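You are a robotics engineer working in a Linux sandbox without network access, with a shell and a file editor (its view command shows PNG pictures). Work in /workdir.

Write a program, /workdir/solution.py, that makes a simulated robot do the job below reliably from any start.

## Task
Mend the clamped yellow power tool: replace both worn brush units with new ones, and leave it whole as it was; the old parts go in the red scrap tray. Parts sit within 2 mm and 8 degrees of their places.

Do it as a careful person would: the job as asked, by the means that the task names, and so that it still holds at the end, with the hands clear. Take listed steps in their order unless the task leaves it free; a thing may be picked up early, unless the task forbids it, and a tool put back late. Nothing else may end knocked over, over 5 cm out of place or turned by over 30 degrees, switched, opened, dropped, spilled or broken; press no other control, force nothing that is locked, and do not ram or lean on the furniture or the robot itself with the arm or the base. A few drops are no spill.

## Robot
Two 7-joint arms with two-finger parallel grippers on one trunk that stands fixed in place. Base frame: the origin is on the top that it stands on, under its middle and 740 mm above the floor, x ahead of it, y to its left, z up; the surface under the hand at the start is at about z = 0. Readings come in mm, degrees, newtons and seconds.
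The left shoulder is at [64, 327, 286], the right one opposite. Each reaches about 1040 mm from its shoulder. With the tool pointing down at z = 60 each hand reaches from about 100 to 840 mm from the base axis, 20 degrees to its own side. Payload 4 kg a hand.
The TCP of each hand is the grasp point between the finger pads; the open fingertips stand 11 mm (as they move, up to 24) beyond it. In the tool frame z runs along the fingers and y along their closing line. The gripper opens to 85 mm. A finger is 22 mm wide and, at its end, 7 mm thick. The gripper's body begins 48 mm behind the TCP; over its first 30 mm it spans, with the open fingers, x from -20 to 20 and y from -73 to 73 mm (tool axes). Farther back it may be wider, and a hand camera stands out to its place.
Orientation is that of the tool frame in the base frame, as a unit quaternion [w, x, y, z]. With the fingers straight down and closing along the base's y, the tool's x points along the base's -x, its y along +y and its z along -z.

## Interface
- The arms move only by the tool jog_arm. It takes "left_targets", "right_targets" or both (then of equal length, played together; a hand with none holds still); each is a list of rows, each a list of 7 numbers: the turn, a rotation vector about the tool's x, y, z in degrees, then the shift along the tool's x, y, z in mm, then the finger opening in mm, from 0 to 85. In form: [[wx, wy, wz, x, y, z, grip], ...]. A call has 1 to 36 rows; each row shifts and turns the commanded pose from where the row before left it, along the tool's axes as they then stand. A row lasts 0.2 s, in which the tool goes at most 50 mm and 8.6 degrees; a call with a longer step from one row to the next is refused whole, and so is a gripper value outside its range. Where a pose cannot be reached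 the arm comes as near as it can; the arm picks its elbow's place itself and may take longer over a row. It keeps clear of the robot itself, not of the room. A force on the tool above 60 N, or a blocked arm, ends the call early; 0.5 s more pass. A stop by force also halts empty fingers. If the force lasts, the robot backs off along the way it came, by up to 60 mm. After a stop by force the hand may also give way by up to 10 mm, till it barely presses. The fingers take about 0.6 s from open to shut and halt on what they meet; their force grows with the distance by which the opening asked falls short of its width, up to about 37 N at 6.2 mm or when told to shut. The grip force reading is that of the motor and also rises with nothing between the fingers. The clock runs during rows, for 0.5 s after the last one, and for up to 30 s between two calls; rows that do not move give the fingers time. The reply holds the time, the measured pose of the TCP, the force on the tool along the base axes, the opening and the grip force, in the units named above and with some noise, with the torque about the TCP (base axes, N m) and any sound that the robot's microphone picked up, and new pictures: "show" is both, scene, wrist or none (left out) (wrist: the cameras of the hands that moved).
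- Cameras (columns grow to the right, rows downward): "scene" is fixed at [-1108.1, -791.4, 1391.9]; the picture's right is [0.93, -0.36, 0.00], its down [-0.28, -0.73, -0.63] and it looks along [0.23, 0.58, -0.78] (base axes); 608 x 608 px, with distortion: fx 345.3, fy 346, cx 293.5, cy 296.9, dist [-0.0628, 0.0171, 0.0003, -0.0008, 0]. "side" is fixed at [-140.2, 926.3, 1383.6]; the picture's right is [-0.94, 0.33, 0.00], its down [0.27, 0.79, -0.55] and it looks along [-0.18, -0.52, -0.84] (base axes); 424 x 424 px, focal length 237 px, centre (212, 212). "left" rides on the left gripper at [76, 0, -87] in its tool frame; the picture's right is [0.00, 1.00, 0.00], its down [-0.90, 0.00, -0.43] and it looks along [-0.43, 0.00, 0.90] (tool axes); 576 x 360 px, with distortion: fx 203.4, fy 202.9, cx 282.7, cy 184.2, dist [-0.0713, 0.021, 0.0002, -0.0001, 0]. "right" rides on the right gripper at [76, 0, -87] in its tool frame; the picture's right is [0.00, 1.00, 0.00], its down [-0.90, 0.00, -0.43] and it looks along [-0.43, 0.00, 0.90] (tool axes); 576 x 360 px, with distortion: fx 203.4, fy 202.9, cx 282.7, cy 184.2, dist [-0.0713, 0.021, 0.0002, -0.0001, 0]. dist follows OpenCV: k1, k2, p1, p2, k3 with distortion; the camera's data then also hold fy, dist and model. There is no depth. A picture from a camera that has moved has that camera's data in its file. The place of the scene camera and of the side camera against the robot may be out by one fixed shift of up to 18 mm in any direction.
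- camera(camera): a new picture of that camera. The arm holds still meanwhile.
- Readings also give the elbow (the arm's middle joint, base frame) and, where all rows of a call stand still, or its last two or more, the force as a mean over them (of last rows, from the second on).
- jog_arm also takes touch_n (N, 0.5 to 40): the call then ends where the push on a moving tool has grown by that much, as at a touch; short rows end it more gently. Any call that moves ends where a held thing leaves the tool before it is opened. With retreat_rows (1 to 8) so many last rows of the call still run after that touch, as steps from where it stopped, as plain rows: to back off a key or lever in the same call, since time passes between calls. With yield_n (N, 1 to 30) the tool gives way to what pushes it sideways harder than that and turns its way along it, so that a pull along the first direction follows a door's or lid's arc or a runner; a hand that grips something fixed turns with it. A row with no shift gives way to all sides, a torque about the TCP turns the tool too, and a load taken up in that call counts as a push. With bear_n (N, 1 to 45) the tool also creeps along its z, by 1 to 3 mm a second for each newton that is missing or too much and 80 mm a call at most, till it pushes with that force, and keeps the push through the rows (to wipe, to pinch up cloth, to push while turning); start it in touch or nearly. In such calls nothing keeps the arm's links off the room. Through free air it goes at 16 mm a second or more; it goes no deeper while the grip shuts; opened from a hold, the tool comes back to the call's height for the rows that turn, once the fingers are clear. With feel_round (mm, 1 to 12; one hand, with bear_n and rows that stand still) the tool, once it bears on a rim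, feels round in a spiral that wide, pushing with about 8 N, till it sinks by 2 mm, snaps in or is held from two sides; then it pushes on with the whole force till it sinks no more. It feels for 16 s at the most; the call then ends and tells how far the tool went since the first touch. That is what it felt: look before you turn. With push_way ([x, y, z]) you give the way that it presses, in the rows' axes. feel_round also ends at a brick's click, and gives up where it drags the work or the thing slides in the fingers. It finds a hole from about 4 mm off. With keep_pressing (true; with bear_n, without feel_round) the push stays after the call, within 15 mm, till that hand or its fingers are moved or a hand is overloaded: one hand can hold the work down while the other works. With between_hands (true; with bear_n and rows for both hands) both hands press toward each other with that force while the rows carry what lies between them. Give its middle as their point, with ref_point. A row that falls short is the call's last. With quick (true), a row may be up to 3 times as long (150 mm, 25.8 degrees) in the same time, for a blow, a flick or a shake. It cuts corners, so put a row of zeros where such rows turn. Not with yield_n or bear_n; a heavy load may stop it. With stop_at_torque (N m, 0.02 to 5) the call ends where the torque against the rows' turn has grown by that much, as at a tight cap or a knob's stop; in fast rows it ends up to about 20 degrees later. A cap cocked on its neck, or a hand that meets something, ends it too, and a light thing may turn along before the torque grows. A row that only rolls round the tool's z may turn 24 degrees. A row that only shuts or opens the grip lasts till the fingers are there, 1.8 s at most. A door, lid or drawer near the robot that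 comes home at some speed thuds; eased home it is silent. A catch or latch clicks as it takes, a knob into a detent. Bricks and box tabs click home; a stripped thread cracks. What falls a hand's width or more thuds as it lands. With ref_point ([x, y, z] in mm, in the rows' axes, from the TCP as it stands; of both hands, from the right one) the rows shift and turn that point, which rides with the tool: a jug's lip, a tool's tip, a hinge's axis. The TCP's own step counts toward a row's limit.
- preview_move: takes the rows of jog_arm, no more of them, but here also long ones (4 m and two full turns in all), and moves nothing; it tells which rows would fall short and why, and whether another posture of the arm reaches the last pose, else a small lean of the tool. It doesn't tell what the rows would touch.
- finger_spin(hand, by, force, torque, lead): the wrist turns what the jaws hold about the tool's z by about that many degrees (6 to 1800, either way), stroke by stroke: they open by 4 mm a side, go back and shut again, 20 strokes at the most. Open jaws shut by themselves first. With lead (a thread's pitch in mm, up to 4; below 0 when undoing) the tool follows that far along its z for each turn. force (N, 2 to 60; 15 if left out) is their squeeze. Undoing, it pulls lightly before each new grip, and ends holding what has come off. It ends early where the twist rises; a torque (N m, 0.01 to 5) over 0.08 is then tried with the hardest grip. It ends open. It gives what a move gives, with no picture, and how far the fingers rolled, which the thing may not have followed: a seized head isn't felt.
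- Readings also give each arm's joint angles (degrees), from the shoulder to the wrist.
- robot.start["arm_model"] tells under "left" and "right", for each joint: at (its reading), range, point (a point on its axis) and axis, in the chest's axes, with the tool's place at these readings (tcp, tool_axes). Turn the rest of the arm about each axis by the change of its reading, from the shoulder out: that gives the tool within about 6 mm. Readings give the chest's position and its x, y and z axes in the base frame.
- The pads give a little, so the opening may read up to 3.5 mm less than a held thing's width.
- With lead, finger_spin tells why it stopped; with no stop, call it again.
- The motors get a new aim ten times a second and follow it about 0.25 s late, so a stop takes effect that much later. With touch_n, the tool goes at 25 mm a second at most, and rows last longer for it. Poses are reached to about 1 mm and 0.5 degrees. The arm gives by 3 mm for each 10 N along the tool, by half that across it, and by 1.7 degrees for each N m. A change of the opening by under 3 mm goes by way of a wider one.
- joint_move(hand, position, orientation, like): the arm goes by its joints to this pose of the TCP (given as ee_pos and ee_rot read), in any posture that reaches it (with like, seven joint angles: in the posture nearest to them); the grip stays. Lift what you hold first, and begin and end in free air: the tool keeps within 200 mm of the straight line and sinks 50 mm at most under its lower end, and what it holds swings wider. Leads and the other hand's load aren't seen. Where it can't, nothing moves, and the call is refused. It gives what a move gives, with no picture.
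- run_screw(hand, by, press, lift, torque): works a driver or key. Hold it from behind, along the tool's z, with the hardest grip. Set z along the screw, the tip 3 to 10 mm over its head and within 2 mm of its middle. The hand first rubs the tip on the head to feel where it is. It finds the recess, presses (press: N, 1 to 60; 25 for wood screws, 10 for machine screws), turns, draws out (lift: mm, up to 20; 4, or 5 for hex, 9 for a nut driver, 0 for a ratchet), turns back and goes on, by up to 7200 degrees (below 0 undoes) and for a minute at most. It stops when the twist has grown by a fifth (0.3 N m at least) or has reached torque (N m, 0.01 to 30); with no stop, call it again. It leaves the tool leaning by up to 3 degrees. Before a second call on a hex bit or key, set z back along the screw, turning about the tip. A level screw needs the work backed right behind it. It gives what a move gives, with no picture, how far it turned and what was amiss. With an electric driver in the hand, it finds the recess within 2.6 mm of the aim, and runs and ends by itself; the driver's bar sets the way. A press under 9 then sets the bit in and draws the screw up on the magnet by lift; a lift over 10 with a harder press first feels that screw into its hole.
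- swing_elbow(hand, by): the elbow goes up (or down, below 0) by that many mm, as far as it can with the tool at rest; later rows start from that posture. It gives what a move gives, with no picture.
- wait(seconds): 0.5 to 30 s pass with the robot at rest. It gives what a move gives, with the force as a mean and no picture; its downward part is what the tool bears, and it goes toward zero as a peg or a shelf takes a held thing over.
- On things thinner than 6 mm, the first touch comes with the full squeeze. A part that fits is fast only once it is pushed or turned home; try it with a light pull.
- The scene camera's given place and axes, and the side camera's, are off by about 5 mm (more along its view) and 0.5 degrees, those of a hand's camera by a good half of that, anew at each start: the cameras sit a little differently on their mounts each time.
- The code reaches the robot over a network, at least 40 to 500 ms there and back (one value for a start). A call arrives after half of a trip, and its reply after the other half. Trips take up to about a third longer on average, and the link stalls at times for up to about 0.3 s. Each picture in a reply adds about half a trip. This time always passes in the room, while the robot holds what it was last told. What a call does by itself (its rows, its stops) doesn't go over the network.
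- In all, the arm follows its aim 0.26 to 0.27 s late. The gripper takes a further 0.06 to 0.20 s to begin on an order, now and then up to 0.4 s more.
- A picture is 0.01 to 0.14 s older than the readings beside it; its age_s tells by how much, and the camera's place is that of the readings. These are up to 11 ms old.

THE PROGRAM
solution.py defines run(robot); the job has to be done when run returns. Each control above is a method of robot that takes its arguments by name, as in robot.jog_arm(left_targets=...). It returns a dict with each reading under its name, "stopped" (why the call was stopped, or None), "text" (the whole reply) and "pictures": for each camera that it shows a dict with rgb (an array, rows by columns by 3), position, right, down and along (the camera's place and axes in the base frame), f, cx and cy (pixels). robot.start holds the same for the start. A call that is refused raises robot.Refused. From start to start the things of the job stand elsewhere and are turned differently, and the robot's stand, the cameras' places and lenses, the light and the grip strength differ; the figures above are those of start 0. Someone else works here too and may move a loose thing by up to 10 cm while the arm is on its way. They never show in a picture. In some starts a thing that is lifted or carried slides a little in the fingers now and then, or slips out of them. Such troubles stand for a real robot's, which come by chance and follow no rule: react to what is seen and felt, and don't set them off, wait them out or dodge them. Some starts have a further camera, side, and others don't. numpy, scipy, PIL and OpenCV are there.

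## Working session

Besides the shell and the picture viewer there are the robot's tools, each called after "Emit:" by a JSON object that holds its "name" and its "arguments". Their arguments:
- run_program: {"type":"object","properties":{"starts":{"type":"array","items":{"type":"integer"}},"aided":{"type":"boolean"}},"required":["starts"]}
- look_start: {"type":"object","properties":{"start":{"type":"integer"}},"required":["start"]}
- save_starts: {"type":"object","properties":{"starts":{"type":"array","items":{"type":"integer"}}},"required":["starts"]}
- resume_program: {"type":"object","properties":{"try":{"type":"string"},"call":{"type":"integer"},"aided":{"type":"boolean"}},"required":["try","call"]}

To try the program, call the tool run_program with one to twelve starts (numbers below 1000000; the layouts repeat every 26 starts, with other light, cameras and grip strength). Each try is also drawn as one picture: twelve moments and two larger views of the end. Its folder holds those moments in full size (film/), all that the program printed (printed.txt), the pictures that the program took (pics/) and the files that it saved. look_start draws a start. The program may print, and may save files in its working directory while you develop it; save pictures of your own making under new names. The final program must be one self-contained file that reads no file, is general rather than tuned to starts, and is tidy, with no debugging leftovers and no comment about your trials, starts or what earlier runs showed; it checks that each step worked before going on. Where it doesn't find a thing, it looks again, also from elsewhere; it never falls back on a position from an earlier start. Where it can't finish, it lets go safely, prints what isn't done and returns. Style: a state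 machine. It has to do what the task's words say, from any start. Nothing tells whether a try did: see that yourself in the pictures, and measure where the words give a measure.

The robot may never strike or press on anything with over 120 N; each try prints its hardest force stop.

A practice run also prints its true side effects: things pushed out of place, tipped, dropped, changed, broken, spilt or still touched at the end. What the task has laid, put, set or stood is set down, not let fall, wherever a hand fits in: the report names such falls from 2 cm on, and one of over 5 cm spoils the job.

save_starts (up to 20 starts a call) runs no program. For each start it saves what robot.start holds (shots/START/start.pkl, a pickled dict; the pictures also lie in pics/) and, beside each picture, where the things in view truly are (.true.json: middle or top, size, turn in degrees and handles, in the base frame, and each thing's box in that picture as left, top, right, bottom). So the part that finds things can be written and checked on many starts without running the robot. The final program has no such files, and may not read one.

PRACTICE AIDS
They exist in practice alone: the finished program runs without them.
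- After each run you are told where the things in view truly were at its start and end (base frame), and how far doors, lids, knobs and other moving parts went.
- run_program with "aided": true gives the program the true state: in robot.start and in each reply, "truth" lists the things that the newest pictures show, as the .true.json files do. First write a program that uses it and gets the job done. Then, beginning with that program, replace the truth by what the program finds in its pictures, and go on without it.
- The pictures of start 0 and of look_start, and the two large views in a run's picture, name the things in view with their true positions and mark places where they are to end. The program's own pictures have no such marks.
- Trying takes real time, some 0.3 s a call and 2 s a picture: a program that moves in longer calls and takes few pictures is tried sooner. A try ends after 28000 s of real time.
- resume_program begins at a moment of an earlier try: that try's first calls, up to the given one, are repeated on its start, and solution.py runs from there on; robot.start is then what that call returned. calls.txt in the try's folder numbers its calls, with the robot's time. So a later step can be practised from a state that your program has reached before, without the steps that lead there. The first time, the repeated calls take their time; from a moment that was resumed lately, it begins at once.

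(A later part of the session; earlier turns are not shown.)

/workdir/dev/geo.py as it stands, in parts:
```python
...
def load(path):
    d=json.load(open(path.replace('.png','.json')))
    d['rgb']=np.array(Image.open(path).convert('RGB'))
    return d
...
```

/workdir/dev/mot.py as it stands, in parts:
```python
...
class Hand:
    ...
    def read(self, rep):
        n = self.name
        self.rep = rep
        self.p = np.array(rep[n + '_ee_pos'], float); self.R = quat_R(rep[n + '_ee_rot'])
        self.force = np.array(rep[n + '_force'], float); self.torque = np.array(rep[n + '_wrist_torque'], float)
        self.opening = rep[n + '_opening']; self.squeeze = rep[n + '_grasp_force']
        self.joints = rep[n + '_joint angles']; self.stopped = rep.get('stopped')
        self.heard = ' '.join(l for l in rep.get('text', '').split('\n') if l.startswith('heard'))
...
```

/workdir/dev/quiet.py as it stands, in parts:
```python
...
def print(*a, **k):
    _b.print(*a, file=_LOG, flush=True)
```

Emit:
{"name": "run_program", "arguments": {"starts": [1,2,3,4,5,6,7,8,9,10,11,12], "aided": true}}

```text
start 1: the program ran to its end; ended at 217 s after 164 calls; force stops 0; side effects: none; picture: runs/016_start1/film.png
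truly, at the start (base frame, mm): tail cover middle [151.0, 5.0, 68.0], turned -90.0 degrees; scrap tray top [31.0, -210.0, 4.0], turned -93.0 degrees; grinder leaflet middle [439.0, 181.0, 133.0], turned -102.0 degrees; loose mains plug middle [427.0, -160.0, 12.0], turned -90.0 degrees; black mains lead middle [377.0, -194.0, 8.0]; stator middle [208.0, 645.0, 33.0], turned -90.0 degrees
truly, at the end (base frame, mm): tail cover middle [151.0, 5.0, 68.0], turned -90.0 degrees; worn brush unit middle [44.0, -219.0, 17.0], turned -90.0 degrees; worn brush unit middle [21.0, -220.0, 17.0], turned 90.0 degrees; scrap tray top [31.0, -210.0, 4.0], turned -93.0 degrees; grinder leaflet middle [439.0, 181.0, 133.0], turned -102.0 degrees; black mains lead middle [377.0, -194.0, 8.0]; loose mains plug middle [427.0, -160.0, 12.0], turned -90.0 degrees; red scrap tray middle [31.0, -210.0, 11.0], turned -93.0 degrees; spares tray middle [22.0, 187.0, 4.0], turned -74.0 degrees; stator middle [208.0, 645.0, 33.0], turned -90.0 degrees

start 2: the program ran to its end; ended at 270 s after 163 calls; force stops 0; side effects: none; picture: runs/016_start2/film.png
truly, at the start (base frame, mm): tail cover middle [151.0, 5.0, 68.0], turned -90.0 degrees; scrap tray top [31.0, -210.0, 4.0], turned -93.0 degrees; grinder leaflet middle [343.0, 188.0, 133.0], turned -87.0 degrees; loose mains plug middle [427.0, -160.0, 12.0], turned -90.0 degrees; black mains lead middle [377.0, -194.0, 8.0]; stator middle [208.0, 645.0, 33.0], turned -90.0 degrees
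truly, at the end (base frame, mm): tail cover middle [151.0, 5.0, 68.0], turned -90.0 degrees; worn brush unit middle [44.0, -222.0, 17.0], turned -89.0 degrees; worn brush unit middle [20.0, -222.0, 17.0], turned 90.0 degrees; scrap tray top [31.0, -210.0, 4.0], turned -93.0 degrees; grinder leaflet middle [343.0, 188.0, 133.0], turned -87.0 degrees; black mains lead middle [377.0, -194.0, 8.0]; loose mains plug middle [427.0, -160.0, 12.0], turned -90.0 degrees; red scrap tray middle [31.0, -210.0, 11.0], turned -93.0 degrees; spares tray middle [3.0, 206.0, 4.0], turned -80.0 degrees; stator middle [208.0, 645.0, 33.0], turned -90.0 degrees

start 3: the program ran to its end; ended at 223 s after 166 calls; force stops 0; side effects: none; picture: runs/016_start3/film.png
truly, at the start (base frame, mm): tail cover middle [151.0, 5.0, 68.0], turned -90.0 degrees; scrap tray top [31.0, -210.0, 4.0], turned -93.0 degrees; grinder leaflet middle [472.0, 106.0, 133.0], turned -97.0 degrees; loose mains plug middle [427.0, -160.0, 12.0], turned -90.0 degrees; black mains lead middle [377.0, -194.0, 8.0]
truly, at the end (base frame, mm): tail cover middle [151.0, 5.0, 68.0], turned -90.0 degrees; worn brush unit middle [45.0, -222.0, 17.0], turned -90.0 degrees; worn brush unit middle [19.0, -223.0, 17.0], turned 90.0 degrees; scrap tray top [31.0, -210.0, 4.0], turned -93.0 degrees; grinder leaflet middle [472.0, 106.0, 133.0], turned -97.0 degrees; black mains lead middle [377.0, -194.0, 8.0]; loose mains plug middle [427.0, -160.0, 12.0], turned -90.0 degrees; red scrap tray middle [31.0, -210.0, 11.0], turned -93.0 degrees; spares tray middle [23.0, 178.0, 4.0], turned -85.0 degrees

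start 4: the program ran to its end; ended at 220 s after 158 calls; force stops 0; side effects: none; picture: runs/016_start4/film.png
truly, at the start (base frame, mm): tail cover middle [151.0, 5.0, 68.0], turned -90.0 degrees; scrap tray top [31.0, -210.0, 4.0], turned -93.0 degrees; grinder leaflet middle [425.0, 165.0, 133.0], turned -102.0 degrees; loose mains plug middle [427.0, -160.0, 12.0], turned -90.0 degrees; black mains lead middle [377.0, -194.0, 8.0]
truly, at the end (base frame, mm): tail cover middle [151.0, 4.0, 70.0], turned -90.0 degrees; worn brush unit middle [44.0, -223.0, 17.0], turned -89.0 degrees; scrap tray top [31.0, -210.0, 4.0], turned -93.0 degrees; grinder leaflet middle [425.0, 165.0, 133.0], turned -102.0 degrees; black mains lead middle [377.0, -194.0, 8.0]; loose mains plug middle [427.0, -160.0, 12.0], turned -90.0 degrees; spares tray middle [10.0, 127.0, 4.0], turned -75.0 degrees; red scrap tray middle [31.0, -210.0, 11.0], turned -93.0 degrees

start 5: the program ran to its end; ended at 254 s after 161 calls; force stops 0; side effects: none; picture: runs/016_start5/film.png
truly, at the start (base frame, mm): tail cover middle [151.0, 5.0, 68.0], turned -90.0 degrees; scrap tray top [31.0, -210.0, 4.0], turned -93.0 degrees; grinder leaflet middle [398.0, 238.0, 133.0], turned -96.0 degrees; loose mains plug middle [427.0, -160.0, 12.0], turned -90.0 degrees; black mains lead middle [377.0, -194.0, 8.0]; stator middle [208.0, 645.0, 33.0], turned -90.0 degrees
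truly, at the end (base frame, mm): tail cover middle [151.0, 5.0, 68.0], turned -90.0 degrees; worn brush unit middle [44.0, -221.0, 17.0], turned -90.0 degrees; worn brush unit middle [19.0, -222.0, 17.0], turned 90.0 degrees; scrap tray top [31.0, -210.0, 4.0], turned -93.0 degrees; black mains lead middle [377.0, -194.0, 8.0]; loose mains plug middle [427.0, -160.0, 12.0], turned -90.0 degrees; grinder leaflet middle [398.0, 238.0, 133.0], turned -96.0 degrees; red scrap tray middle [31.0, -210.0, 11.0], turned -93.0 degrees; spares tray middle [8.0, 199.0, 4.0], turned -79.0 degrees; stator middle [208.0, 645.0, 33.0], turned -90.0 degrees

start 6: the program ran to its end; ended at 286 s after 167 calls; force stops 0; side effects: none; picture: runs/016_start6/film.png
truly, at the start (base frame, mm): tail cover middle [151.0, 5.0, 68.0], turned -90.0 degrees; scrap tray top [31.0, -210.0, 4.0], turned -93.0 degrees; grinder leaflet middle [367.0, 96.0, 133.0], turned -90.0 degrees; loose mains plug middle [427.0, -160.0, 12.0], turned -90.0 degrees; black mains lead middle [377.0, -194.0, 8.0]
truly, at the end (base frame, mm): tail cover middle [151.0, 5.0, 68.0], turned -90.0 degrees; worn brush unit middle [45.0, -220.0, 17.0], turned -90.0 degrees; worn brush unit middle [19.0, -223.0, 17.0], turned 90.0 degrees; scrap tray top [31.0, -210.0, 4.0], turned -93.0 degrees; grinder leaflet middle [367.0, 96.0, 133.0], turned -90.0 degrees; black mains lead middle [377.0, -194.0, 8.0]; loose mains plug middle [427.0, -160.0, 12.0], turned -90.0 degrees; spares tray middle [21.0, 137.0, 4.0], turned -66.0 degrees; red scrap tray middle [31.0, -210.0, 11.0], turned -93.0 degrees

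start 7: the program ran to its end; ended at 229 s after 165 calls; force stops 0; side effects: none; picture: runs/016_start7/film.png
truly, at the start (base frame, mm): tail cover middle [151.0, 5.0, 68.0], turned -90.0 degrees; scrap tray top [31.0, -210.0, 4.0], turned -93.0 degrees; grinder leaflet middle [401.0, 116.0, 133.0], turned -71.0 degrees; loose mains plug middle [427.0, -160.0, 12.0], turned -90.0 degrees; black mains lead middle [377.0, -194.0, 8.0]
truly, at the end (base frame, mm): tail cover middle [151.0, 5.0, 68.0], turned -90.0 degrees; worn brush unit middle [44.0, -221.0, 17.0], turned -90.0 degrees; scrap tray top [31.0, -210.0, 4.0], turned -93.0 degrees; grinder leaflet middle [401.0, 116.0, 133.0], turned -71.0 degrees; black mains lead middle [377.0, -194.0, 8.0]; loose mains plug middle [427.0, -160.0, 12.0], turned -90.0 degrees; red scrap tray middle [31.0, -210.0, 11.0], turned -93.0 degrees; spares tray middle [6.0, 142.0, 4.0], turned -96.0 degrees

start 8: the program ran to its end; ended at 228 s after 157 calls; force stops 0; side effects: none; picture: runs/016_start8/film.png
truly, at the start (base frame, mm): tail cover middle [151.0, 5.0, 68.0], turned -90.0 degrees; scrap tray top [31.0, -210.0, 4.0], turned -93.0 degrees; motor leaflet middle [435.0, 830.0, 133.0], turned -90.0 degrees; grinder leaflet middle [434.0, 112.0, 133.0], turned -81.0 degrees; stator middle [208.0, 645.0, 33.0], turned -90.0 degrees; loose mains plug middle [427.0, -160.0, 12.0], turned -90.0 degrees; black mains lead middle [377.0, -194.0, 8.0]
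truly, at the end (base frame, mm): tail cover middle [151.0, 5.0, 68.0], turned -90.0 degrees; worn brush unit middle [44.0, -221.0, 17.0], turned -89.0 degrees; scrap tray top [31.0, -210.0, 4.0], turned -93.0 degrees; grinder leaflet middle [434.0, 112.0, 133.0], turned -81.0 degrees; motor leaflet middle [435.0, 830.0, 133.0], turned -90.0 degrees; black mains lead middle [377.0, -194.0, 8.0]; loose mains plug middle [427.0, -160.0, 12.0], turned -90.0 degrees; red scrap tray middle [31.0, -210.0, 11.0], turned -93.0 degrees; stator middle [208.0, 645.0, 33.0], turned -90.0 degrees; spares tray middle [12.0, 196.0, 4.0], turned -59.0 degrees

start 9: the program ran to its end; ended at 302 s after 167 calls; force stops 0; side effects: none; picture: runs/016_start9/film.png
truly, at the start (base frame, mm): tail cover middle [151.0, 5.0, 68.0], turned -90.0 degrees; scrap tray top [31.0, -210.0, 4.0], turned -93.0 degrees; grinder leaflet middle [452.0, 107.0, 133.0], turned -97.0 degrees; motor leaflet middle [435.0, 830.0, 133.0], turned -90.0 degrees; loose mains plug middle [427.0, -160.0, 12.0], turned -90.0 degrees; black mains lead middle [377.0, -194.0, 8.0]; stator middle [208.0, 645.0, 33.0], turned -90.0 degrees
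truly, at the end (base frame, mm): tail cover middle [151.0, 5.0, 68.0], turned -90.0 degrees; worn brush unit middle [45.0, -222.0, 17.0], turned -90.0 degrees; scrap tray top [31.0, -210.0, 4.0], turned -93.0 degrees; grinder leaflet middle [452.0, 107.0, 133.0], turned -97.0 degrees; black mains lead middle [377.0, -194.0, 8.0]; loose mains plug middle [427.0, -160.0, 12.0], turned -90.0 degrees; red scrap tray middle [31.0, -210.0, 11.0], turned -93.0 degrees; motor leaflet middle [435.0, 830.0, 133.0], turned -90.0 degrees; spares tray middle [9.0, 158.0, 4.0], turned -105.0 degrees; stator middle [208.0, 645.0, 33.0], turned -90.0 degrees

start 10: the program ran to its end; ended at 242 s after 169 calls; force stops 0; side effects: none; picture: runs/016_start10/film.png
truly, at the start (base frame, mm): tail cover middle [151.0, 5.0, 68.0], turned -90.0 degrees; scrap tray top [31.0, -210.0, 4.0], turned -93.0 degrees; grinder leaflet middle [448.0, 230.0, 133.0], turned -96.0 degrees; loose mains plug middle [427.0, -160.0, 12.0], turned -90.0 degrees; black mains lead middle [377.0, -194.0, 8.0]; stator middle [208.0, 645.0, 33.0], turned -90.0 degrees; motor leaflet middle [435.0, 830.0, 133.0], turned -90.0 degrees; fan cowl middle [96.0, 525.0, 21.0], turned -90.0 degrees
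truly, at the end (base frame, mm): tail cover middle [151.0, 5.0, 68.0], turned -90.0 degrees; worn brush unit middle [44.0, -220.0, 17.0], turned -90.0 degrees; scrap tray top [31.0, -210.0, 4.0], turned -93.0 degrees; black mains lead middle [377.0, -194.0, 8.0]; loose mains plug middle [427.0, -160.0, 12.0], turned -90.0 degrees; red scrap tray middle [31.0, -210.0, 11.0], turned -93.0 degrees; grinder leaflet middle [448.0, 230.0, 133.0], turned -96.0 degrees; stator middle [208.0, 645.0, 33.0], turned -90.0 degrees; spares tray middle [5.0, 198.0, 4.0], turned -109.0 degrees; motor leaflet middle [435.0, 830.0, 133.0], turned -90.0 degrees; fan cowl middle [96.0, 525.0, 21.0], turned -90.0 degrees

start 11: the program ran to its end; ended at 228 s after 165 calls; force stops 0; side effects: none; picture: runs/016_start11/film.png
truly, at the start (base frame, mm): tail cover middle [151.0, 5.0, 68.0], turned -90.0 degrees; scrap tray top [31.0, -210.0, 4.0], turned -93.0 degrees; grinder leaflet middle [353.0, 226.0, 133.0], turned -84.0 degrees; loose mains plug middle [427.0, -160.0, 12.0], turned -90.0 degrees; black mains lead middle [377.0, -194.0, 8.0]
truly, at the end (base frame, mm): tail cover middle [151.0, 5.0, 68.0], turned -90.0 degrees; worn brush unit middle [45.0, -221.0, 17.0], turned -90.0 degrees; worn brush unit middle [19.0, -220.0, 17.0], turned 90.0 degrees; scrap tray top [31.0, -210.0, 4.0], turned -93.0 degrees; grinder leaflet middle [353.0, 226.0, 133.0], turned -84.0 degrees; black mains lead middle [377.0, -194.0, 8.0]; loose mains plug middle [427.0, -160.0, 12.0], turned -90.0 degrees; red scrap tray middle [31.0, -210.0, 11.0], turned -93.0 degrees; spares tray middle [25.0, 173.0, 4.0], turned -80.0 degrees

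start 12: the program ran to its end; ended at 213 s after 165 calls; force stops 0; side effects: none; picture: runs/016_start12/film.png
truly, at the start (base frame, mm): tail cover middle [151.0, 5.0, 68.0], turned -90.0 degrees; scrap tray top [31.0, -210.0, 4.0], turned -93.0 degrees; grinder leaflet middle [430.0, 238.0, 133.0], turned -107.0 degrees; loose mains plug middle [427.0, -160.0, 12.0], turned -90.0 degrees; black mains lead middle [377.0, -194.0, 8.0]
truly, at the end (base frame, mm): tail cover middle [151.0, 5.0, 68.0], turned -90.0 degrees; worn brush unit middle [45.0, -224.0, 17.0], turned -89.0 degrees; scrap tray top [31.0, -210.0, 4.0], turned -93.0 degrees; grinder leaflet middle [430.0, 238.0, 133.0], turned -107.0 degrees; black mains lead middle [377.0, -194.0, 8.0]; loose mains plug middle [427.0, -160.0, 12.0], turned -90.0 degrees; red scrap tray middle [31.0, -210.0, 11.0], turned -93.0 degrees; spares tray middle [16.0, 175.0, 4.0], turned -103.0 degrees
```

```bash
cd /workdir; cat > dev/an1.py <<'E'
import sys,pickle,glob,numpy as np,re
for d in sys.argv[1:]:
    L=pickle.load(open(d+'/log.pkl','rb'))
    out=[]
    for e in L:
        tag=e['tag']
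        name={'cov':'tail cover','wor':'worn brush','new':'new brush'}.get(tag[:3])
        if not name or e['squeeze']<8: continue
        ts=[t for t in e['truth'] if name in t['name']]
        if not ts: out.append(tag+':?'); continue
        t=min(ts,key=lambda t:np.linalg.norm(np.array(t['centre'])-e['p']-e['R'][:,2]*25))
        rel=e['R'].T@(np.array(t['centre'])-e['p'])
        out.append('%s(%.0f,%.0f,%.0f t%d o%.1f)'%(tag[0]+tag.split('_')[1][0],*rel,t['tilt'],e['opening']))
    txt=open(d+'/log.txt').read()
    print(d,' '.join(out)); print('    ',re.findall(r'heard: \w+|RIM|LOST',txt), [(t['centre'],t['yaw']) for e in L if e['tag'] in('spares','cover_far') for t in e['truth'] if ('new' in t['name'] and e['tag']=='spares' and t['centre'][2]<40) or ('cover' in t['name'] and e['tag']!='spares')])
E
python3 dev/an1.py runs/016_start{1,2,3,4,5,6,7,8,9,10,11,12}
```

```text
runs/016_start1 cg(-0,0,10 t0 o58.0) ch(-1,-0,10 t0 o58.0) ch(-1,0,10 t0 o58.0) wh(4,-0,27 t0 o16.2) wh(4,-0,28 t22 o16.2) wh(-5,-0,27 t1 o16.0) wh(-5,0,27 t21 o16.0) ng(3,0,29 t0 o15.9) nh(2,0,29 t0 o15.9) nh(3,0,29 t1 o15.9) no(4,1,29 t1 o15.9) ni(3,-0,29 t0 o15.9) ng(4,0,28 t1 o16.1) nh(4,-1,29 t1 o16.1) nh(3,-0,29 t1 o16.1) no(4,-0,29 t1 o16.1) ni(3,0,29 t0 o16.1) cg(-1,-0,10 t0 o57.8) ch(-0,-0,10 t0 o57.8) co(-1,0,10 t0 o57.8) co(0,-0,10 t0 o57.8)
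     ['heard: pop', 'heard: snap', 'heard: pop'] [([25.0, 166.0, 17.0], -78.0), ([16.0, 208.0, 17.0], -70.0), ([16.0, 208.0, 17.0], -70.0), ([330.0, -330.0, 12.0], -90.0)]
runs/016_start2 cg(-1,-0,11 t0 o57.8) ch(-0,-1,10 t0 o57.8) ch(-1,-0,10 t0 o57.8) wh(3,0,29 t2 o16.0) wh(3,1,29 t20 o16.0) wh(-6,0,28 t1 o16.1) wh(-6,0,29 t21 o16.1) ng(4,-0,27 t1 o16.1) nh(5,0,28 t1 o16.1) nh(5,-0,28 t1 o16.1) no(4,-1,27 t1 o16.1) ni(4,0,27 t1 o16.1) ng(4,0,27 t1 o16.2) nh(4,0,27 t1 o16.2) nh(4,-0,27 t1 o16.2) no(4,0,27 t1 o16.2) ni(3,-0,27 t5 o16.2) cg(0,-0,10 t0 o58.2) ch(0,0,10 t0 o58.2) co(-1,0,10 t0 o58.2) co(0,-0,10 t0 o58.2)
     ['heard: pop', 'RIM', 'heard: snap'] [([4.0, 184.0, 17.0], -84.0), ([-1.0, 228.0, 17.0], -76.0), ([-1.0, 228.0, 17.0], -76.0), ([329.0, -331.0, 12.0], -90.0)]
runs/016_start3 cg(0,0,11 t0 o58.1) ch(0,0,11 t0 o58.1) ch(-0,-0,11 t0 o58.1) wh(3,0,28 t0 o16.0) wh(3,0,28 t22 o16.0) wh(-5,-0,28 t1 o15.8) wh(-5,-0,28 t23 o15.8) ng(4,-1,29 t1 o16.3) nh(5,-0,32 t0 o16.3) nh(5,0,31 t4 o16.3) no(5,0,31 t4 o16.3) ni(5,-0,31 t1 o16.3) ng(3,0,28 t1 o16.1) nh(3,0,28 t1 o16.1) nh(3,-0,27 t1 o16.1) no(3,-0,28 t1 o16.1) ni(3,0,27 t0 o16.1) cg(1,0,10 t0 o58.1) ch(1,0,10 t1 o58.1) co(1,0,10 t1 o58.1) co(1,0,10 t0 o58.1)
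     ['heard: pop', 'RIM', 'RIM', 'heard: snap'] [([23.0, 156.0, 17.0], -89.0), ([22.0, 199.0, 17.0], -81.0), ([22.0, 199.0, 17.0], -81.0), ([330.0, -329.0, 12.0], -90.0)]
runs/016_start4 cg(-0,-0,11 t0 o57.7) ch(0,0,11 t0 o57.7) ch(-0,-0,11 t0 o57.7) wh(3,1,30 t1 o16.2) wh(3,-0,29 t21 o16.2) wh(-5,-0,28 t1 o16.2) wh(-5,-0,28 t23 o16.2) ng(5,0,28 t1 o16.0) nh(4,0,29 t1 o16.0) nh(5,-0,29 t1 o16.0) no(5,0,29 t1 o16.0) ni(4,0,28 t1 o16.0) ng(4,0,28 t1 o15.9) nh(4,1,29 t1 o15.9) nh(4,0,30 t0 o15.9) no(4,0,30 t0 o15.9) ni(3,-0,29 t0 o15.9) cg(-0,0,10 t0 o58.0) ch(0,0,16 t5 o57.5) co(-1,-0,16 t4 o57.5) co(0,1,15 t4 o57.5)
     ['heard: pop'] [([13.0, 105.0, 17.0], -79.0), ([4.0, 148.0, 17.0], -71.0), ([4.0, 148.0, 17.0], -71.0), ([330.0, -330.0, 12.0], -90.0)]
runs/016_start5 cg(0,0,11 t0 o58.0) ch(1,0,11 t0 o58.0) ch(-0,0,10 t0 o58.0) wh(4,0,27 t1 o16.1) wh(3,0,28 t21 o16.1) wh(-5,0,29 t2 o16.1) wh(-5,1,28 t20 o16.1) ng(4,0,28 t1 o16.0) nh(3,0,28 t1 o16.0) nh(4,-0,28 t1 o16.0) no(4,0,29 t1 o16.0) ni(4,0,28 t0 o16.0) ng(3,1,28 t1 o16.0) nh(4,-0,28 t1 o16.0) nh(4,0,28 t1 o16.0) no(4,-0,28 t1 o16.0) ni(4,0,28 t1 o16.0) cg(-0,-0,10 t0 o58.2) ch(0,0,10 t0 o58.2) co(-1,-0,10 t0 o58.2) co(0,-0,10 t0 o58.2)
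     ['heard: pop', 'RIM', 'heard: snap'] [([9.0, 177.0, 17.0], -83.0), ([4.0, 220.0, 17.0], -75.0), ([4.0, 220.0, 17.0], -75.0), ([330.0, -330.0, 12.0], -90.0)]
runs/016_start6 cg(-0,0,9 t0 o58.0) ch(-1,0,9 t0 o58.0) ch(-1,-0,9 t0 o58.0) wh(3,-0,29 t0 o16.1) wh(4,1,28 t22 o16.1) wh(-5,-1,29 t2 o15.9) wh(-5,-1,29 t24 o15.9) ng(4,-0,27 t0 o15.9) nh(4,-0,28 t0 o15.9) nh(4,0,28 t0 o15.9) no(3,-1,28 t0 o15.9) ni(3,-0,27 t3 o15.9) ng(4,0,27 t1 o16.3) nh(4,-0,28 t1 o16.3) nh(4,1,28 t1 o16.3) no(3,1,28 t1 o16.3) ni(4,1,28 t1 o16.3) cg(-0,-0,10 t0 o58.0) ch(-0,-0,10 t0 o58.0) co(-0,-1,10 t0 o58.0) co(1,-0,10 t0 o58.0)
     ['heard: pop', 'RIM', 'heard: snap', 'heard: pop'] [([27.0, 116.0, 17.0], -70.0), ([13.0, 157.0, 17.0], -62.0), ([13.0, 157.0, 17.0], -62.0), ([329.0, -331.0, 12.0], -90.0)]
runs/016_start7 cg(-1,-0,10 t0 o58.2) ch(-1,0,10 t0 o58.2) ch(-1,0,10 t0 o58.2) wh(5,-0,29 t1 o16.2) wh(4,0,29 t23 o16.2) wh(-6,0,28 t1 o16.0) wh(-5,0,28 t23 o16.0) ng(3,-0,28 t0 o16.0) nh(3,-0,28 t0 o16.0) nh(3,-0,28 t0 o16.0) no(2,-0,28 t0 o16.0) ni(3,-0,28 t0 o16.0) ng(4,-0,28 t1 o16.0) nh(5,-0,28 t1 o16.0) nh(5,0,29 t1 o16.0) no(5,-0,29 t1 o16.0) ni(4,-0,29 t0 o16.0) cg(-0,0,10 t0 o57.9) ch(0,-0,9 t0 o57.9) co(-1,-1,9 t0 o57.9) co(-0,-0,10 t0 o57.9)
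     ['heard: pop', 'heard: snap', 'heard: pop'] [([1.0, 120.0, 17.0], -100.0), ([9.0, 163.0, 17.0], -92.0), ([9.0, 163.0, 17.0], -92.0), ([329.0, -330.0, 12.0], -90.0)]
runs/016_start8 cg(-0,-0,11 t0 o58.1) ch(-1,1,10 t0 o58.1) ch(-0,1,10 t0 o58.1) wh(4,0,28 t0 o16.0) wh(4,0,28 t22 o16.0) wh(-5,0,28 t1 o16.1) wh(-5,0,28 t21 o16.1) ng(4,0,28 t1 o16.0) nh(3,0,29 t1 o16.0) nh(4,0,29 t2 o16.0) no(4,1,30 t2 o16.0) ni(4,-0,29 t1 o16.0) ng(5,0,28 t1 o16.1) nh(4,0,28 t1 o16.1) nh(5,-0,28 t1 o16.1) no(5,0,28 t1 o16.1) ni(4,0,29 t1 o16.1) cg(-1,0,10 t0 o58.1) ch(-1,0,10 t0 o58.1) co(-1,-1,11 t0 o58.1) co(-0,0,11 t0 o58.1)
     ['heard: pop', 'heard: snap'] [([20.0, 176.0, 17.0], -63.0), ([1.0, 215.0, 17.0], -55.0), ([1.0, 215.0, 17.0], -55.0), ([330.0, -331.0, 12.0], -90.0)]
runs/016_start9 cg(-0,-0,11 t0 o57.8) ch(-0,0,10 t0 o57.8) ch(-0,-0,13 t0 o57.7) wh(4,-1,29 t0 o16.1) wh(3,0,28 t22 o16.1) wh(-5,0,28 t0 o15.8) wh(-5,-0,28 t22 o15.8) ng(5,-0,28 t1 o16.0) nh(4,0,28 t1 o16.0) nh(5,-0,29 t1 o16.0) no(5,0,30 t1 o16.0) ni(5,-0,29 t3 o16.0) ng(3,-0,28 t1 o15.8) nh(4,0,28 t1 o15.8) nh(4,0,28 t1 o15.8) no(4,0,28 t1 o15.8) ni(4,0,27 t1 o15.8) cg(-0,0,10 t0 o58.0) ch(-1,0,10 t0 o58.0) co(-1,0,9 t0 o58.0) co(-0,0,10 t0 o58.0)
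     ['heard: pop', 'RIM', 'heard: snap'] [([1.0, 137.0, 17.0], -109.0), ([15.0, 179.0, 17.0], -101.0), ([15.0, 179.0, 17.0], -101.0), ([331.0, -330.0, 12.0], -90.0)]
runs/016_start10 cg(0,0,10 t0 o58.1) ch(-0,0,10 t0 o58.1) ch(0,-0,10 t0 o58.1) wh(3,-0,28 t0 o15.9) wh(3,-0,28 t22 o15.9) wh(-6,-1,28 t0 o16.1) wh(-6,-0,28 t22 o16.1) ng(4,-1,28 t1 o15.8) nh(4,0,28 t1 o15.8) nh(5,0,29 t1 o15.8) no(4,-0,29 t1 o15.8) ni(4,-1,29 t1 o15.8) ng(4,-1,28 t0 o16.1) nh(4,0,28 t0 o16.1) nh(3,0,28 t0 o16.1) no(3,1,29 t0 o16.1) ni(3,-0,28 t1 o16.1) cg(-1,-1,10 t0 o57.9) ch(-1,-0,10 t1 o57.9) co(-1,0,10 t0 o57.9) co(-0,0,10 t0 o57.9)
     ['heard: pop', 'RIM', 'RIM', 'heard: snap', 'heard: pop'] [([-5.0, 178.0, 17.0], -113.0), ([12.0, 218.0, 17.0], -105.0), ([12.0, 218.0, 17.0], -105.0), ([330.0, -329.0, 12.0], -90.0)]
runs/016_start11 cg(-1,0,11 t0 o58.1) ch(-1,1,10 t0 o58.1) ch(-1,-0,10 t0 o58.1) wh(3,1,29 t1 o16.0) wh(3,0,29 t21 o16.0) wh(-5,0,28 t0 o15.8) wh(-5,0,28 t22 o15.8) ng(4,-0,28 t1 o15.9) nh(3,-0,29 t1 o15.9) nh(4,-0,29 t1 o15.9) no(4,-0,28 t1 o15.9) ni(4,-0,29 t1 o15.9) ng(4,0,27 t1 o15.7) nh(5,-0,28 t1 o15.7) nh(4,0,27 t1 o15.7) no(4,-0,28 t1 o15.7) ni(4,0,27 t1 o15.7) cg(-1,-1,10 t0 o58.2) ch(-1,0,10 t0 o58.2) co(-1,0,11 t0 o58.2) co(-1,-0,10 t0 o58.2)
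     ['heard: pop', 'heard: snap'] [([26.0, 151.0, 17.0], -84.0), ([21.0, 195.0, 17.0], -76.0), ([21.0, 195.0, 17.0], -76.0), ([329.0, -330.0, 12.0], -90.0)]
runs/016_start12 cg(-0,0,10 t0 o58.0) ch(-1,-0,10 t0 o58.0) ch(0,0,10 t0 o58.0) wh(3,0,28 t1 o16.0) wh(3,1,29 t21 o16.0) wh(-5,0,28 t1 o16.3) wh(-6,0,29 t21 o16.3) ng(3,0,28 t0 o15.9) nh(3,0,28 t0 o15.9) nh(4,1,29 t5 o16.2) no(3,-0,29 t5 o16.2) ni(4,-0,28 t2 o15.7) ng(4,-0,28 t1 o16.1) nh(3,-0,28 t1 o16.1) nh(3,-0,29 t1 o16.1) no(3,1,28 t1 o16.1) ni(4,-0,28 t1 o16.1) cg(1,-0,11 t0 o58.2) ch(0,1,12 t1 o57.6) co(-0,0,13 t2 o57.6) co(1,-0,12 t0 o58.0)
     ['heard: pop', 'heard: snap'] [([8.0, 155.0, 17.0], -107.0), ([21.0, 197.0, 17.0], -99.0), ([21.0, 197.0, 17.0], -99.0), ([329.0, -330.0, 12.0], -90.0)]
```

Emit:
{"name": "run_program", "arguments": {"starts": [13,14,15,16,17,18,19,20,21,22,23,24], "aided": true}}

```text
start 13: the program ran to its end; ended at 213 s after 163 calls; force stops 0; side effects: none; picture: runs/017_start13/film.png
truly, at the start (base frame, mm): tail cover middle [151.0, 5.0, 68.0], turned -90.0 degrees; scrap tray top [31.0, -210.0, 4.0], turned -93.0 degrees; grinder leaflet middle [406.0, 200.0, 133.0], turned -102.0 degrees; loose mains plug middle [427.0, -160.0, 12.0], turned -90.0 degrees; black mains lead middle [377.0, -194.0, 8.0]
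truly, at the end (base frame, mm): tail cover middle [151.0, 5.0, 68.0], turned -90.0 degrees; worn brush unit middle [43.0, -220.0, 17.0], turned -90.0 degrees; worn brush unit middle [19.0, -220.0, 17.0], turned 90.0 degrees; scrap tray top [31.0, -210.0, 4.0], turned -93.0 degrees; grinder leaflet middle [406.0, 200.0, 133.0], turned -102.0 degrees; black mains lead middle [377.0, -194.0, 8.0]; loose mains plug middle [427.0, -160.0, 12.0], turned -90.0 degrees; spares tray middle [17.0, 137.0, 4.0], turned -94.0 degrees; red scrap tray middle [31.0, -210.0, 11.0], turned -93.0 degrees

start 14: the program ran to its end; ended at 314 s after 167 calls; force stops 0; side effects: none; picture: runs/017_start14/film.png
truly, at the start (base frame, mm): tail cover middle [151.0, 5.0, 68.0], turned -90.0 degrees; scrap tray top [31.0, -210.0, 4.0], turned -93.0 degrees; grinder leaflet middle [468.0, 214.0, 133.0], turned -95.0 degrees; loose mains plug middle [427.0, -160.0, 12.0], turned -90.0 degrees; black mains lead middle [377.0, -194.0, 8.0]
truly, at the end (base frame, mm): tail cover middle [151.0, 5.0, 68.0], turned -90.0 degrees; worn brush unit middle [44.0, -220.0, 17.0], turned -90.0 degrees; worn brush unit middle [20.0, -221.0, 17.0], turned 90.0 degrees; scrap tray top [31.0, -210.0, 4.0], turned -93.0 degrees; black mains lead middle [377.0, -194.0, 8.0]; loose mains plug middle [427.0, -160.0, 12.0], turned -90.0 degrees; red scrap tray middle [31.0, -210.0, 11.0], turned -93.0 degrees; grinder leaflet middle [468.0, 214.0, 133.0], turned -95.0 degrees; spares tray middle [12.0, 197.0, 4.0], turned -115.0 degrees

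start 15: the program ran to its end; ended at 220 s after 160 calls; force stops 0; side effects: none; picture: runs/017_start15/film.png
truly, at the start (base frame, mm): tail cover middle [151.0, 5.0, 68.0], turned -90.0 degrees; scrap tray top [31.0, -210.0, 4.0], turned -93.0 degrees; grinder leaflet middle [346.0, 200.0, 133.0], turned -77.0 degrees; loose mains plug middle [427.0, -160.0, 12.0], turned -90.0 degrees; black mains lead middle [377.0, -194.0, 8.0]
truly, at the end (base frame, mm): tail cover middle [151.0, 5.0, 68.0], turned -90.0 degrees; worn brush unit middle [45.0, -223.0, 17.0], turned -90.0 degrees; scrap tray top [31.0, -210.0, 4.0], turned -93.0 degrees; grinder leaflet middle [346.0, 200.0, 133.0], turned -77.0 degrees; black mains lead middle [377.0, -194.0, 8.0]; loose mains plug middle [427.0, -160.0, 12.0], turned -90.0 degrees; spares tray middle [4.0, 127.0, 4.0], turned -77.0 degrees; red scrap tray middle [31.0, -210.0, 11.0], turned -93.0 degrees

start 16: the program ran to its end; ended at 150 s after 115 calls; force stops 0; side effects: none; picture: runs/017_start16/film.png
truly, at the start (base frame, mm): tail cover middle [151.0, 5.0, 68.0], turned -90.0 degrees; scrap tray top [31.0, -210.0, 4.0], turned -93.0 degrees; grinder leaflet middle [492.0, 189.0, 133.0], turned -92.0 degrees; loose mains plug middle [427.0, -160.0, 12.0], turned -90.0 degrees; black mains lead middle [377.0, -194.0, 8.0]
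truly, at the end (base frame, mm): new brush unit middle [168.0, 17.0, 59.0], turned -90.0 degrees; new brush unit middle [29.0, 163.0, 12.0], turned -69.0 degrees; tail cover middle [331.0, -330.0, 12.0], turned -90.0 degrees; worn brush unit middle [45.0, -222.0, 17.0], turned -90.0 degrees; worn brush unit middle [18.0, -219.0, 17.0], turned 90.0 degrees; scrap tray top [31.0, -210.0, 4.0], turned -93.0 degrees; spares tray middle [17.0, 163.0, 4.0], turned -97.0 degrees; black mains lead middle [377.0, -194.0, 8.0]; red scrap tray middle [31.0, -210.0, 11.0], turned -93.0 degrees; loose mains plug middle [427.0, -160.0, 12.0], turned -90.0 degrees; grinder leaflet middle [492.0, 189.0, 133.0], turned -92.0 degrees

start 17: the program ran to its end; ended at 247 s after 158 calls; force stops 0; side effects: none; picture: runs/017_start17/film.png
truly, at the start (base frame, mm): tail cover middle [151.0, 5.0, 68.0], turned -90.0 degrees; scrap tray top [31.0, -210.0, 4.0], turned -93.0 degrees; loose mains plug middle [427.0, -160.0, 12.0], turned -90.0 degrees; grinder leaflet middle [368.0, 242.0, 133.0], turned -90.0 degrees; black mains lead middle [377.0, -194.0, 8.0]; stator middle [208.0, 645.0, 33.0], turned -90.0 degrees; motor leaflet middle [435.0, 830.0, 133.0], turned -90.0 degrees
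truly, at the end (base frame, mm): tail cover middle [151.0, 5.0, 68.0], turned -90.0 degrees; worn brush unit middle [44.0, -221.0, 17.0], turned -90.0 degrees; worn brush unit middle [20.0, -222.0, 17.0], turned 90.0 degrees; scrap tray top [31.0, -210.0, 4.0], turned -93.0 degrees; grinder leaflet middle [368.0, 242.0, 133.0], turned -90.0 degrees; black mains lead middle [377.0, -194.0, 8.0]; loose mains plug middle [427.0, -160.0, 12.0], turned -90.0 degrees; red scrap tray middle [31.0, -210.0, 11.0], turned -93.0 degrees; spares tray middle [26.0, 178.0, 4.0], turned -93.0 degrees; stator middle [208.0, 645.0, 33.0], turned -90.0 degrees; motor leaflet middle [435.0, 830.0, 133.0], turned -90.0 degrees

start 18: the program ran to its end; ended at 233 s after 164 calls; force stops 0; side effects: none; picture: runs/017_start18/film.png
truly, at the start (base frame, mm): tail cover middle [151.0, 5.0, 68.0], turned -90.0 degrees; scrap tray top [31.0, -210.0, 4.0], turned -93.0 degrees; grinder leaflet middle [436.0, 204.0, 133.0], turned -83.0 degrees; loose mains plug middle [427.0, -160.0, 12.0], turned -90.0 degrees; black mains lead middle [377.0, -194.0, 8.0]
truly, at the end (base frame, mm): tail cover middle [151.0, 5.0, 68.0], turned -90.0 degrees; worn brush unit middle [44.0, -220.0, 17.0], turned -90.0 degrees; scrap tray top [31.0, -210.0, 4.0], turned -93.0 degrees; grinder leaflet middle [436.0, 204.0, 133.0], turned -83.0 degrees; black mains lead middle [377.0, -194.0, 8.0]; loose mains plug middle [427.0, -160.0, 12.0], turned -90.0 degrees; red scrap tray middle [31.0, -210.0, 11.0], turned -93.0 degrees; spares tray middle [12.0, 173.0, 4.0], turned -103.0 degrees

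start 19: the program ran to its end; ended at 229 s after 163 calls; force stops 0; side effects: none; picture: runs/017_start19/film.png
truly, at the start (base frame, mm): tail cover middle [151.0, 5.0, 68.0], turned -90.0 degrees; scrap tray top [31.0, -210.0, 4.0], turned -93.0 degrees; grinder leaflet middle [359.0, 122.0, 133.0], turned -91.0 degrees; loose mains plug middle [427.0, -160.0, 12.0], turned -90.0 degrees; black mains lead middle [377.0, -194.0, 8.0]
truly, at the end (base frame, mm): tail cover middle [151.0, 5.0, 68.0], turned -90.0 degrees; worn brush unit middle [44.0, -219.0, 17.0], turned -90.0 degrees; scrap tray top [31.0, -210.0, 4.0], turned -93.0 degrees; grinder leaflet middle [359.0, 122.0, 133.0], turned -91.0 degrees; black mains lead middle [377.0, -194.0, 8.0]; loose mains plug middle [427.0, -160.0, 12.0], turned -90.0 degrees; red scrap tray middle [31.0, -210.0, 11.0], turned -93.0 degrees; spares tray middle [15.0, 191.0, 4.0], turned -63.0 degrees

start 20: the program ran to its end; ended at 221 s after 162 calls; force stops 0; side effects: none; picture: runs/017_start20/film.png
truly, at the start (base frame, mm): tail cover middle [151.0, 5.0, 68.0], turned -90.0 degrees; scrap tray top [31.0, -210.0, 4.0], turned -93.0 degrees; grinder leaflet middle [354.0, 187.0, 133.0], turned -77.0 degrees; loose mains plug middle [427.0, -160.0, 12.0], turned -90.0 degrees; black mains lead middle [377.0, -194.0, 8.0]
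truly, at the end (base frame, mm): tail cover middle [151.0, 5.0, 68.0], turned -90.0 degrees; worn brush unit middle [44.0, -221.0, 17.0], turned -90.0 degrees; worn brush unit middle [19.0, -220.0, 17.0], turned 90.0 degrees; scrap tray top [31.0, -210.0, 4.0], turned -93.0 degrees; grinder leaflet middle [354.0, 187.0, 133.0], turned -77.0 degrees; black mains lead middle [377.0, -194.0, 8.0]; loose mains plug middle [427.0, -160.0, 12.0], turned -90.0 degrees; red scrap tray middle [31.0, -210.0, 11.0], turned -93.0 degrees; spares tray middle [-1.0, 162.0, 4.0], turned -83.0 degrees

start 21: the program ran to its end; ended at 210 s after 119 calls; force stops 0; side effects: none; picture: runs/017_start21/film.png
truly, at the start (base frame, mm): tail cover middle [151.0, 5.0, 68.0], turned -90.0 degrees; scrap tray top [31.0, -210.0, 4.0], turned -93.0 degrees; grinder leaflet middle [447.0, 124.0, 133.0], turned -90.0 degrees; loose mains plug middle [427.0, -160.0, 12.0], turned -90.0 degrees; black mains lead middle [377.0, -194.0, 8.0]; stator middle [208.0, 645.0, 33.0], turned -90.0 degrees
truly, at the end (base frame, mm): new brush unit middle [169.0, 17.0, 59.0], turned -90.0 degrees; new brush unit middle [19.0, 230.0, 17.0], turned -100.0 degrees; tail cover middle [329.0, -331.0, 12.0], turned -90.0 degrees; worn brush unit middle [44.0, -222.0, 17.0], turned -90.0 degrees; worn brush unit middle [20.0, -223.0, 17.0], turned 90.0 degrees; scrap tray top [31.0, -210.0, 4.0], turned -93.0 degrees; grinder leaflet middle [447.0, 124.0, 133.0], turned -90.0 degrees; black mains lead middle [377.0, -194.0, 8.0]; loose mains plug middle [427.0, -160.0, 12.0], turned -90.0 degrees; stator middle [208.0, 645.0, 33.0], turned -90.0 degrees; red scrap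 tray middle [31.0, -210.0, 11.0], turned -93.0 degrees

start 22: the program ran to its end; ended at 238 s after 158 calls; force stops 0; side effects: none; picture: runs/017_start22/film.png
truly, at the start (base frame, mm): tail cover middle [151.0, 5.0, 68.0], turned -90.0 degrees; scrap tray top [31.0, -210.0, 4.0], turned -93.0 degrees; grinder leaflet middle [426.0, 178.0, 133.0], turned -97.0 degrees; loose mains plug middle [427.0, -160.0, 12.0], turned -90.0 degrees; black mains lead middle [377.0, -194.0, 8.0]
truly, at the end (base frame, mm): tail cover middle [151.0, 5.0, 68.0], turned -90.0 degrees; worn brush unit middle [45.0, -222.0, 17.0], turned -90.0 degrees; worn brush unit middle [19.0, -221.0, 17.0], turned 90.0 degrees; scrap tray top [31.0, -210.0, 4.0], turned -93.0 degrees; grinder leaflet middle [426.0, 178.0, 133.0], turned -97.0 degrees; black mains lead middle [377.0, -194.0, 8.0]; loose mains plug middle [427.0, -160.0, 12.0], turned -90.0 degrees; red scrap tray middle [31.0, -210.0, 11.0], turned -93.0 degrees; spares tray middle [-1.0, 176.0, 4.0], turned -88.0 degrees

start 23: the program ran to its end; ended at 251 s after 160 calls; force stops 0; side effects: none; picture: runs/017_start23/film.png
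truly, at the start (base frame, mm): tail cover middle [151.0, 5.0, 68.0], turned -90.0 degrees; scrap tray top [31.0, -210.0, 4.0], turned -93.0 degrees; grinder leaflet middle [387.0, 235.0, 133.0], turned -76.0 degrees; loose mains plug middle [427.0, -160.0, 12.0], turned -90.0 degrees; black mains lead middle [377.0, -194.0, 8.0]; motor leaflet middle [435.0, 830.0, 133.0], turned -90.0 degrees; stator middle [208.0, 645.0, 33.0], turned -90.0 degrees
truly, at the end (base frame, mm): tail cover middle [151.0, 5.0, 68.0], turned -90.0 degrees; worn brush unit middle [45.0, -221.0, 17.0], turned -90.0 degrees; worn brush unit middle [19.0, -219.0, 17.0], turned 90.0 degrees; scrap tray top [31.0, -210.0, 4.0], turned -93.0 degrees; black mains lead middle [377.0, -194.0, 8.0]; grinder leaflet middle [387.0, 235.0, 133.0], turned -76.0 degrees; loose mains plug middle [427.0, -160.0, 12.0], turned -90.0 degrees; red scrap tray middle [31.0, -210.0, 11.0], turned -93.0 degrees; spares tray middle [13.0, 166.0, 4.0], turned -74.0 degrees; motor leaflet middle [435.0, 830.0, 133.0], turned -90.0 degrees; stator middle [208.0, 645.0, 33.0], turned -90.0 degrees

start 24: the program ran to its end; ended at 211 s after 159 calls; force stops 0; side effects: none; picture: runs/017_start24/film.png
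truly, at the start (base frame, mm): tail cover middle [151.0, 5.0, 68.0], turned -90.0 degrees; scrap tray top [31.0, -210.0, 4.0], turned -93.0 degrees; grinder leaflet middle [400.0, 255.0, 133.0], turned -94.0 degrees; loose mains plug middle [427.0, -160.0, 12.0], turned -90.0 degrees; black mains lead middle [377.0, -194.0, 8.0]; stator middle [208.0, 645.0, 33.0], turned -90.0 degrees; motor leaflet middle [435.0, 830.0, 133.0], turned -90.0 degrees; fan cowl middle [96.0, 525.0, 21.0], turned -90.0 degrees
truly, at the end (base frame, mm): tail cover middle [151.0, 5.0, 68.0], turned -90.0 degrees; worn brush unit middle [44.0, -221.0, 17.0], turned -90.0 degrees; scrap tray top [31.0, -210.0, 4.0], turned -93.0 degrees; grinder leaflet middle [400.0, 255.0, 133.0], turned -94.0 degrees; black mains lead middle [377.0, -194.0, 8.0]; loose mains plug middle [427.0, -160.0, 12.0], turned -90.0 degrees; red scrap tray middle [31.0, -210.0, 11.0], turned -93.0 degrees; spares tray middle [8.0, 163.0, 4.0], turned -115.0 degrees; stator middle [208.0, 645.0, 33.0], turned -90.0 degrees; motor leaflet middle [435.0, 830.0, 133.0], turned -90.0 degrees; fan cowl middle [96.0, 525.0, 21.0], turned -90.0 degrees
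```

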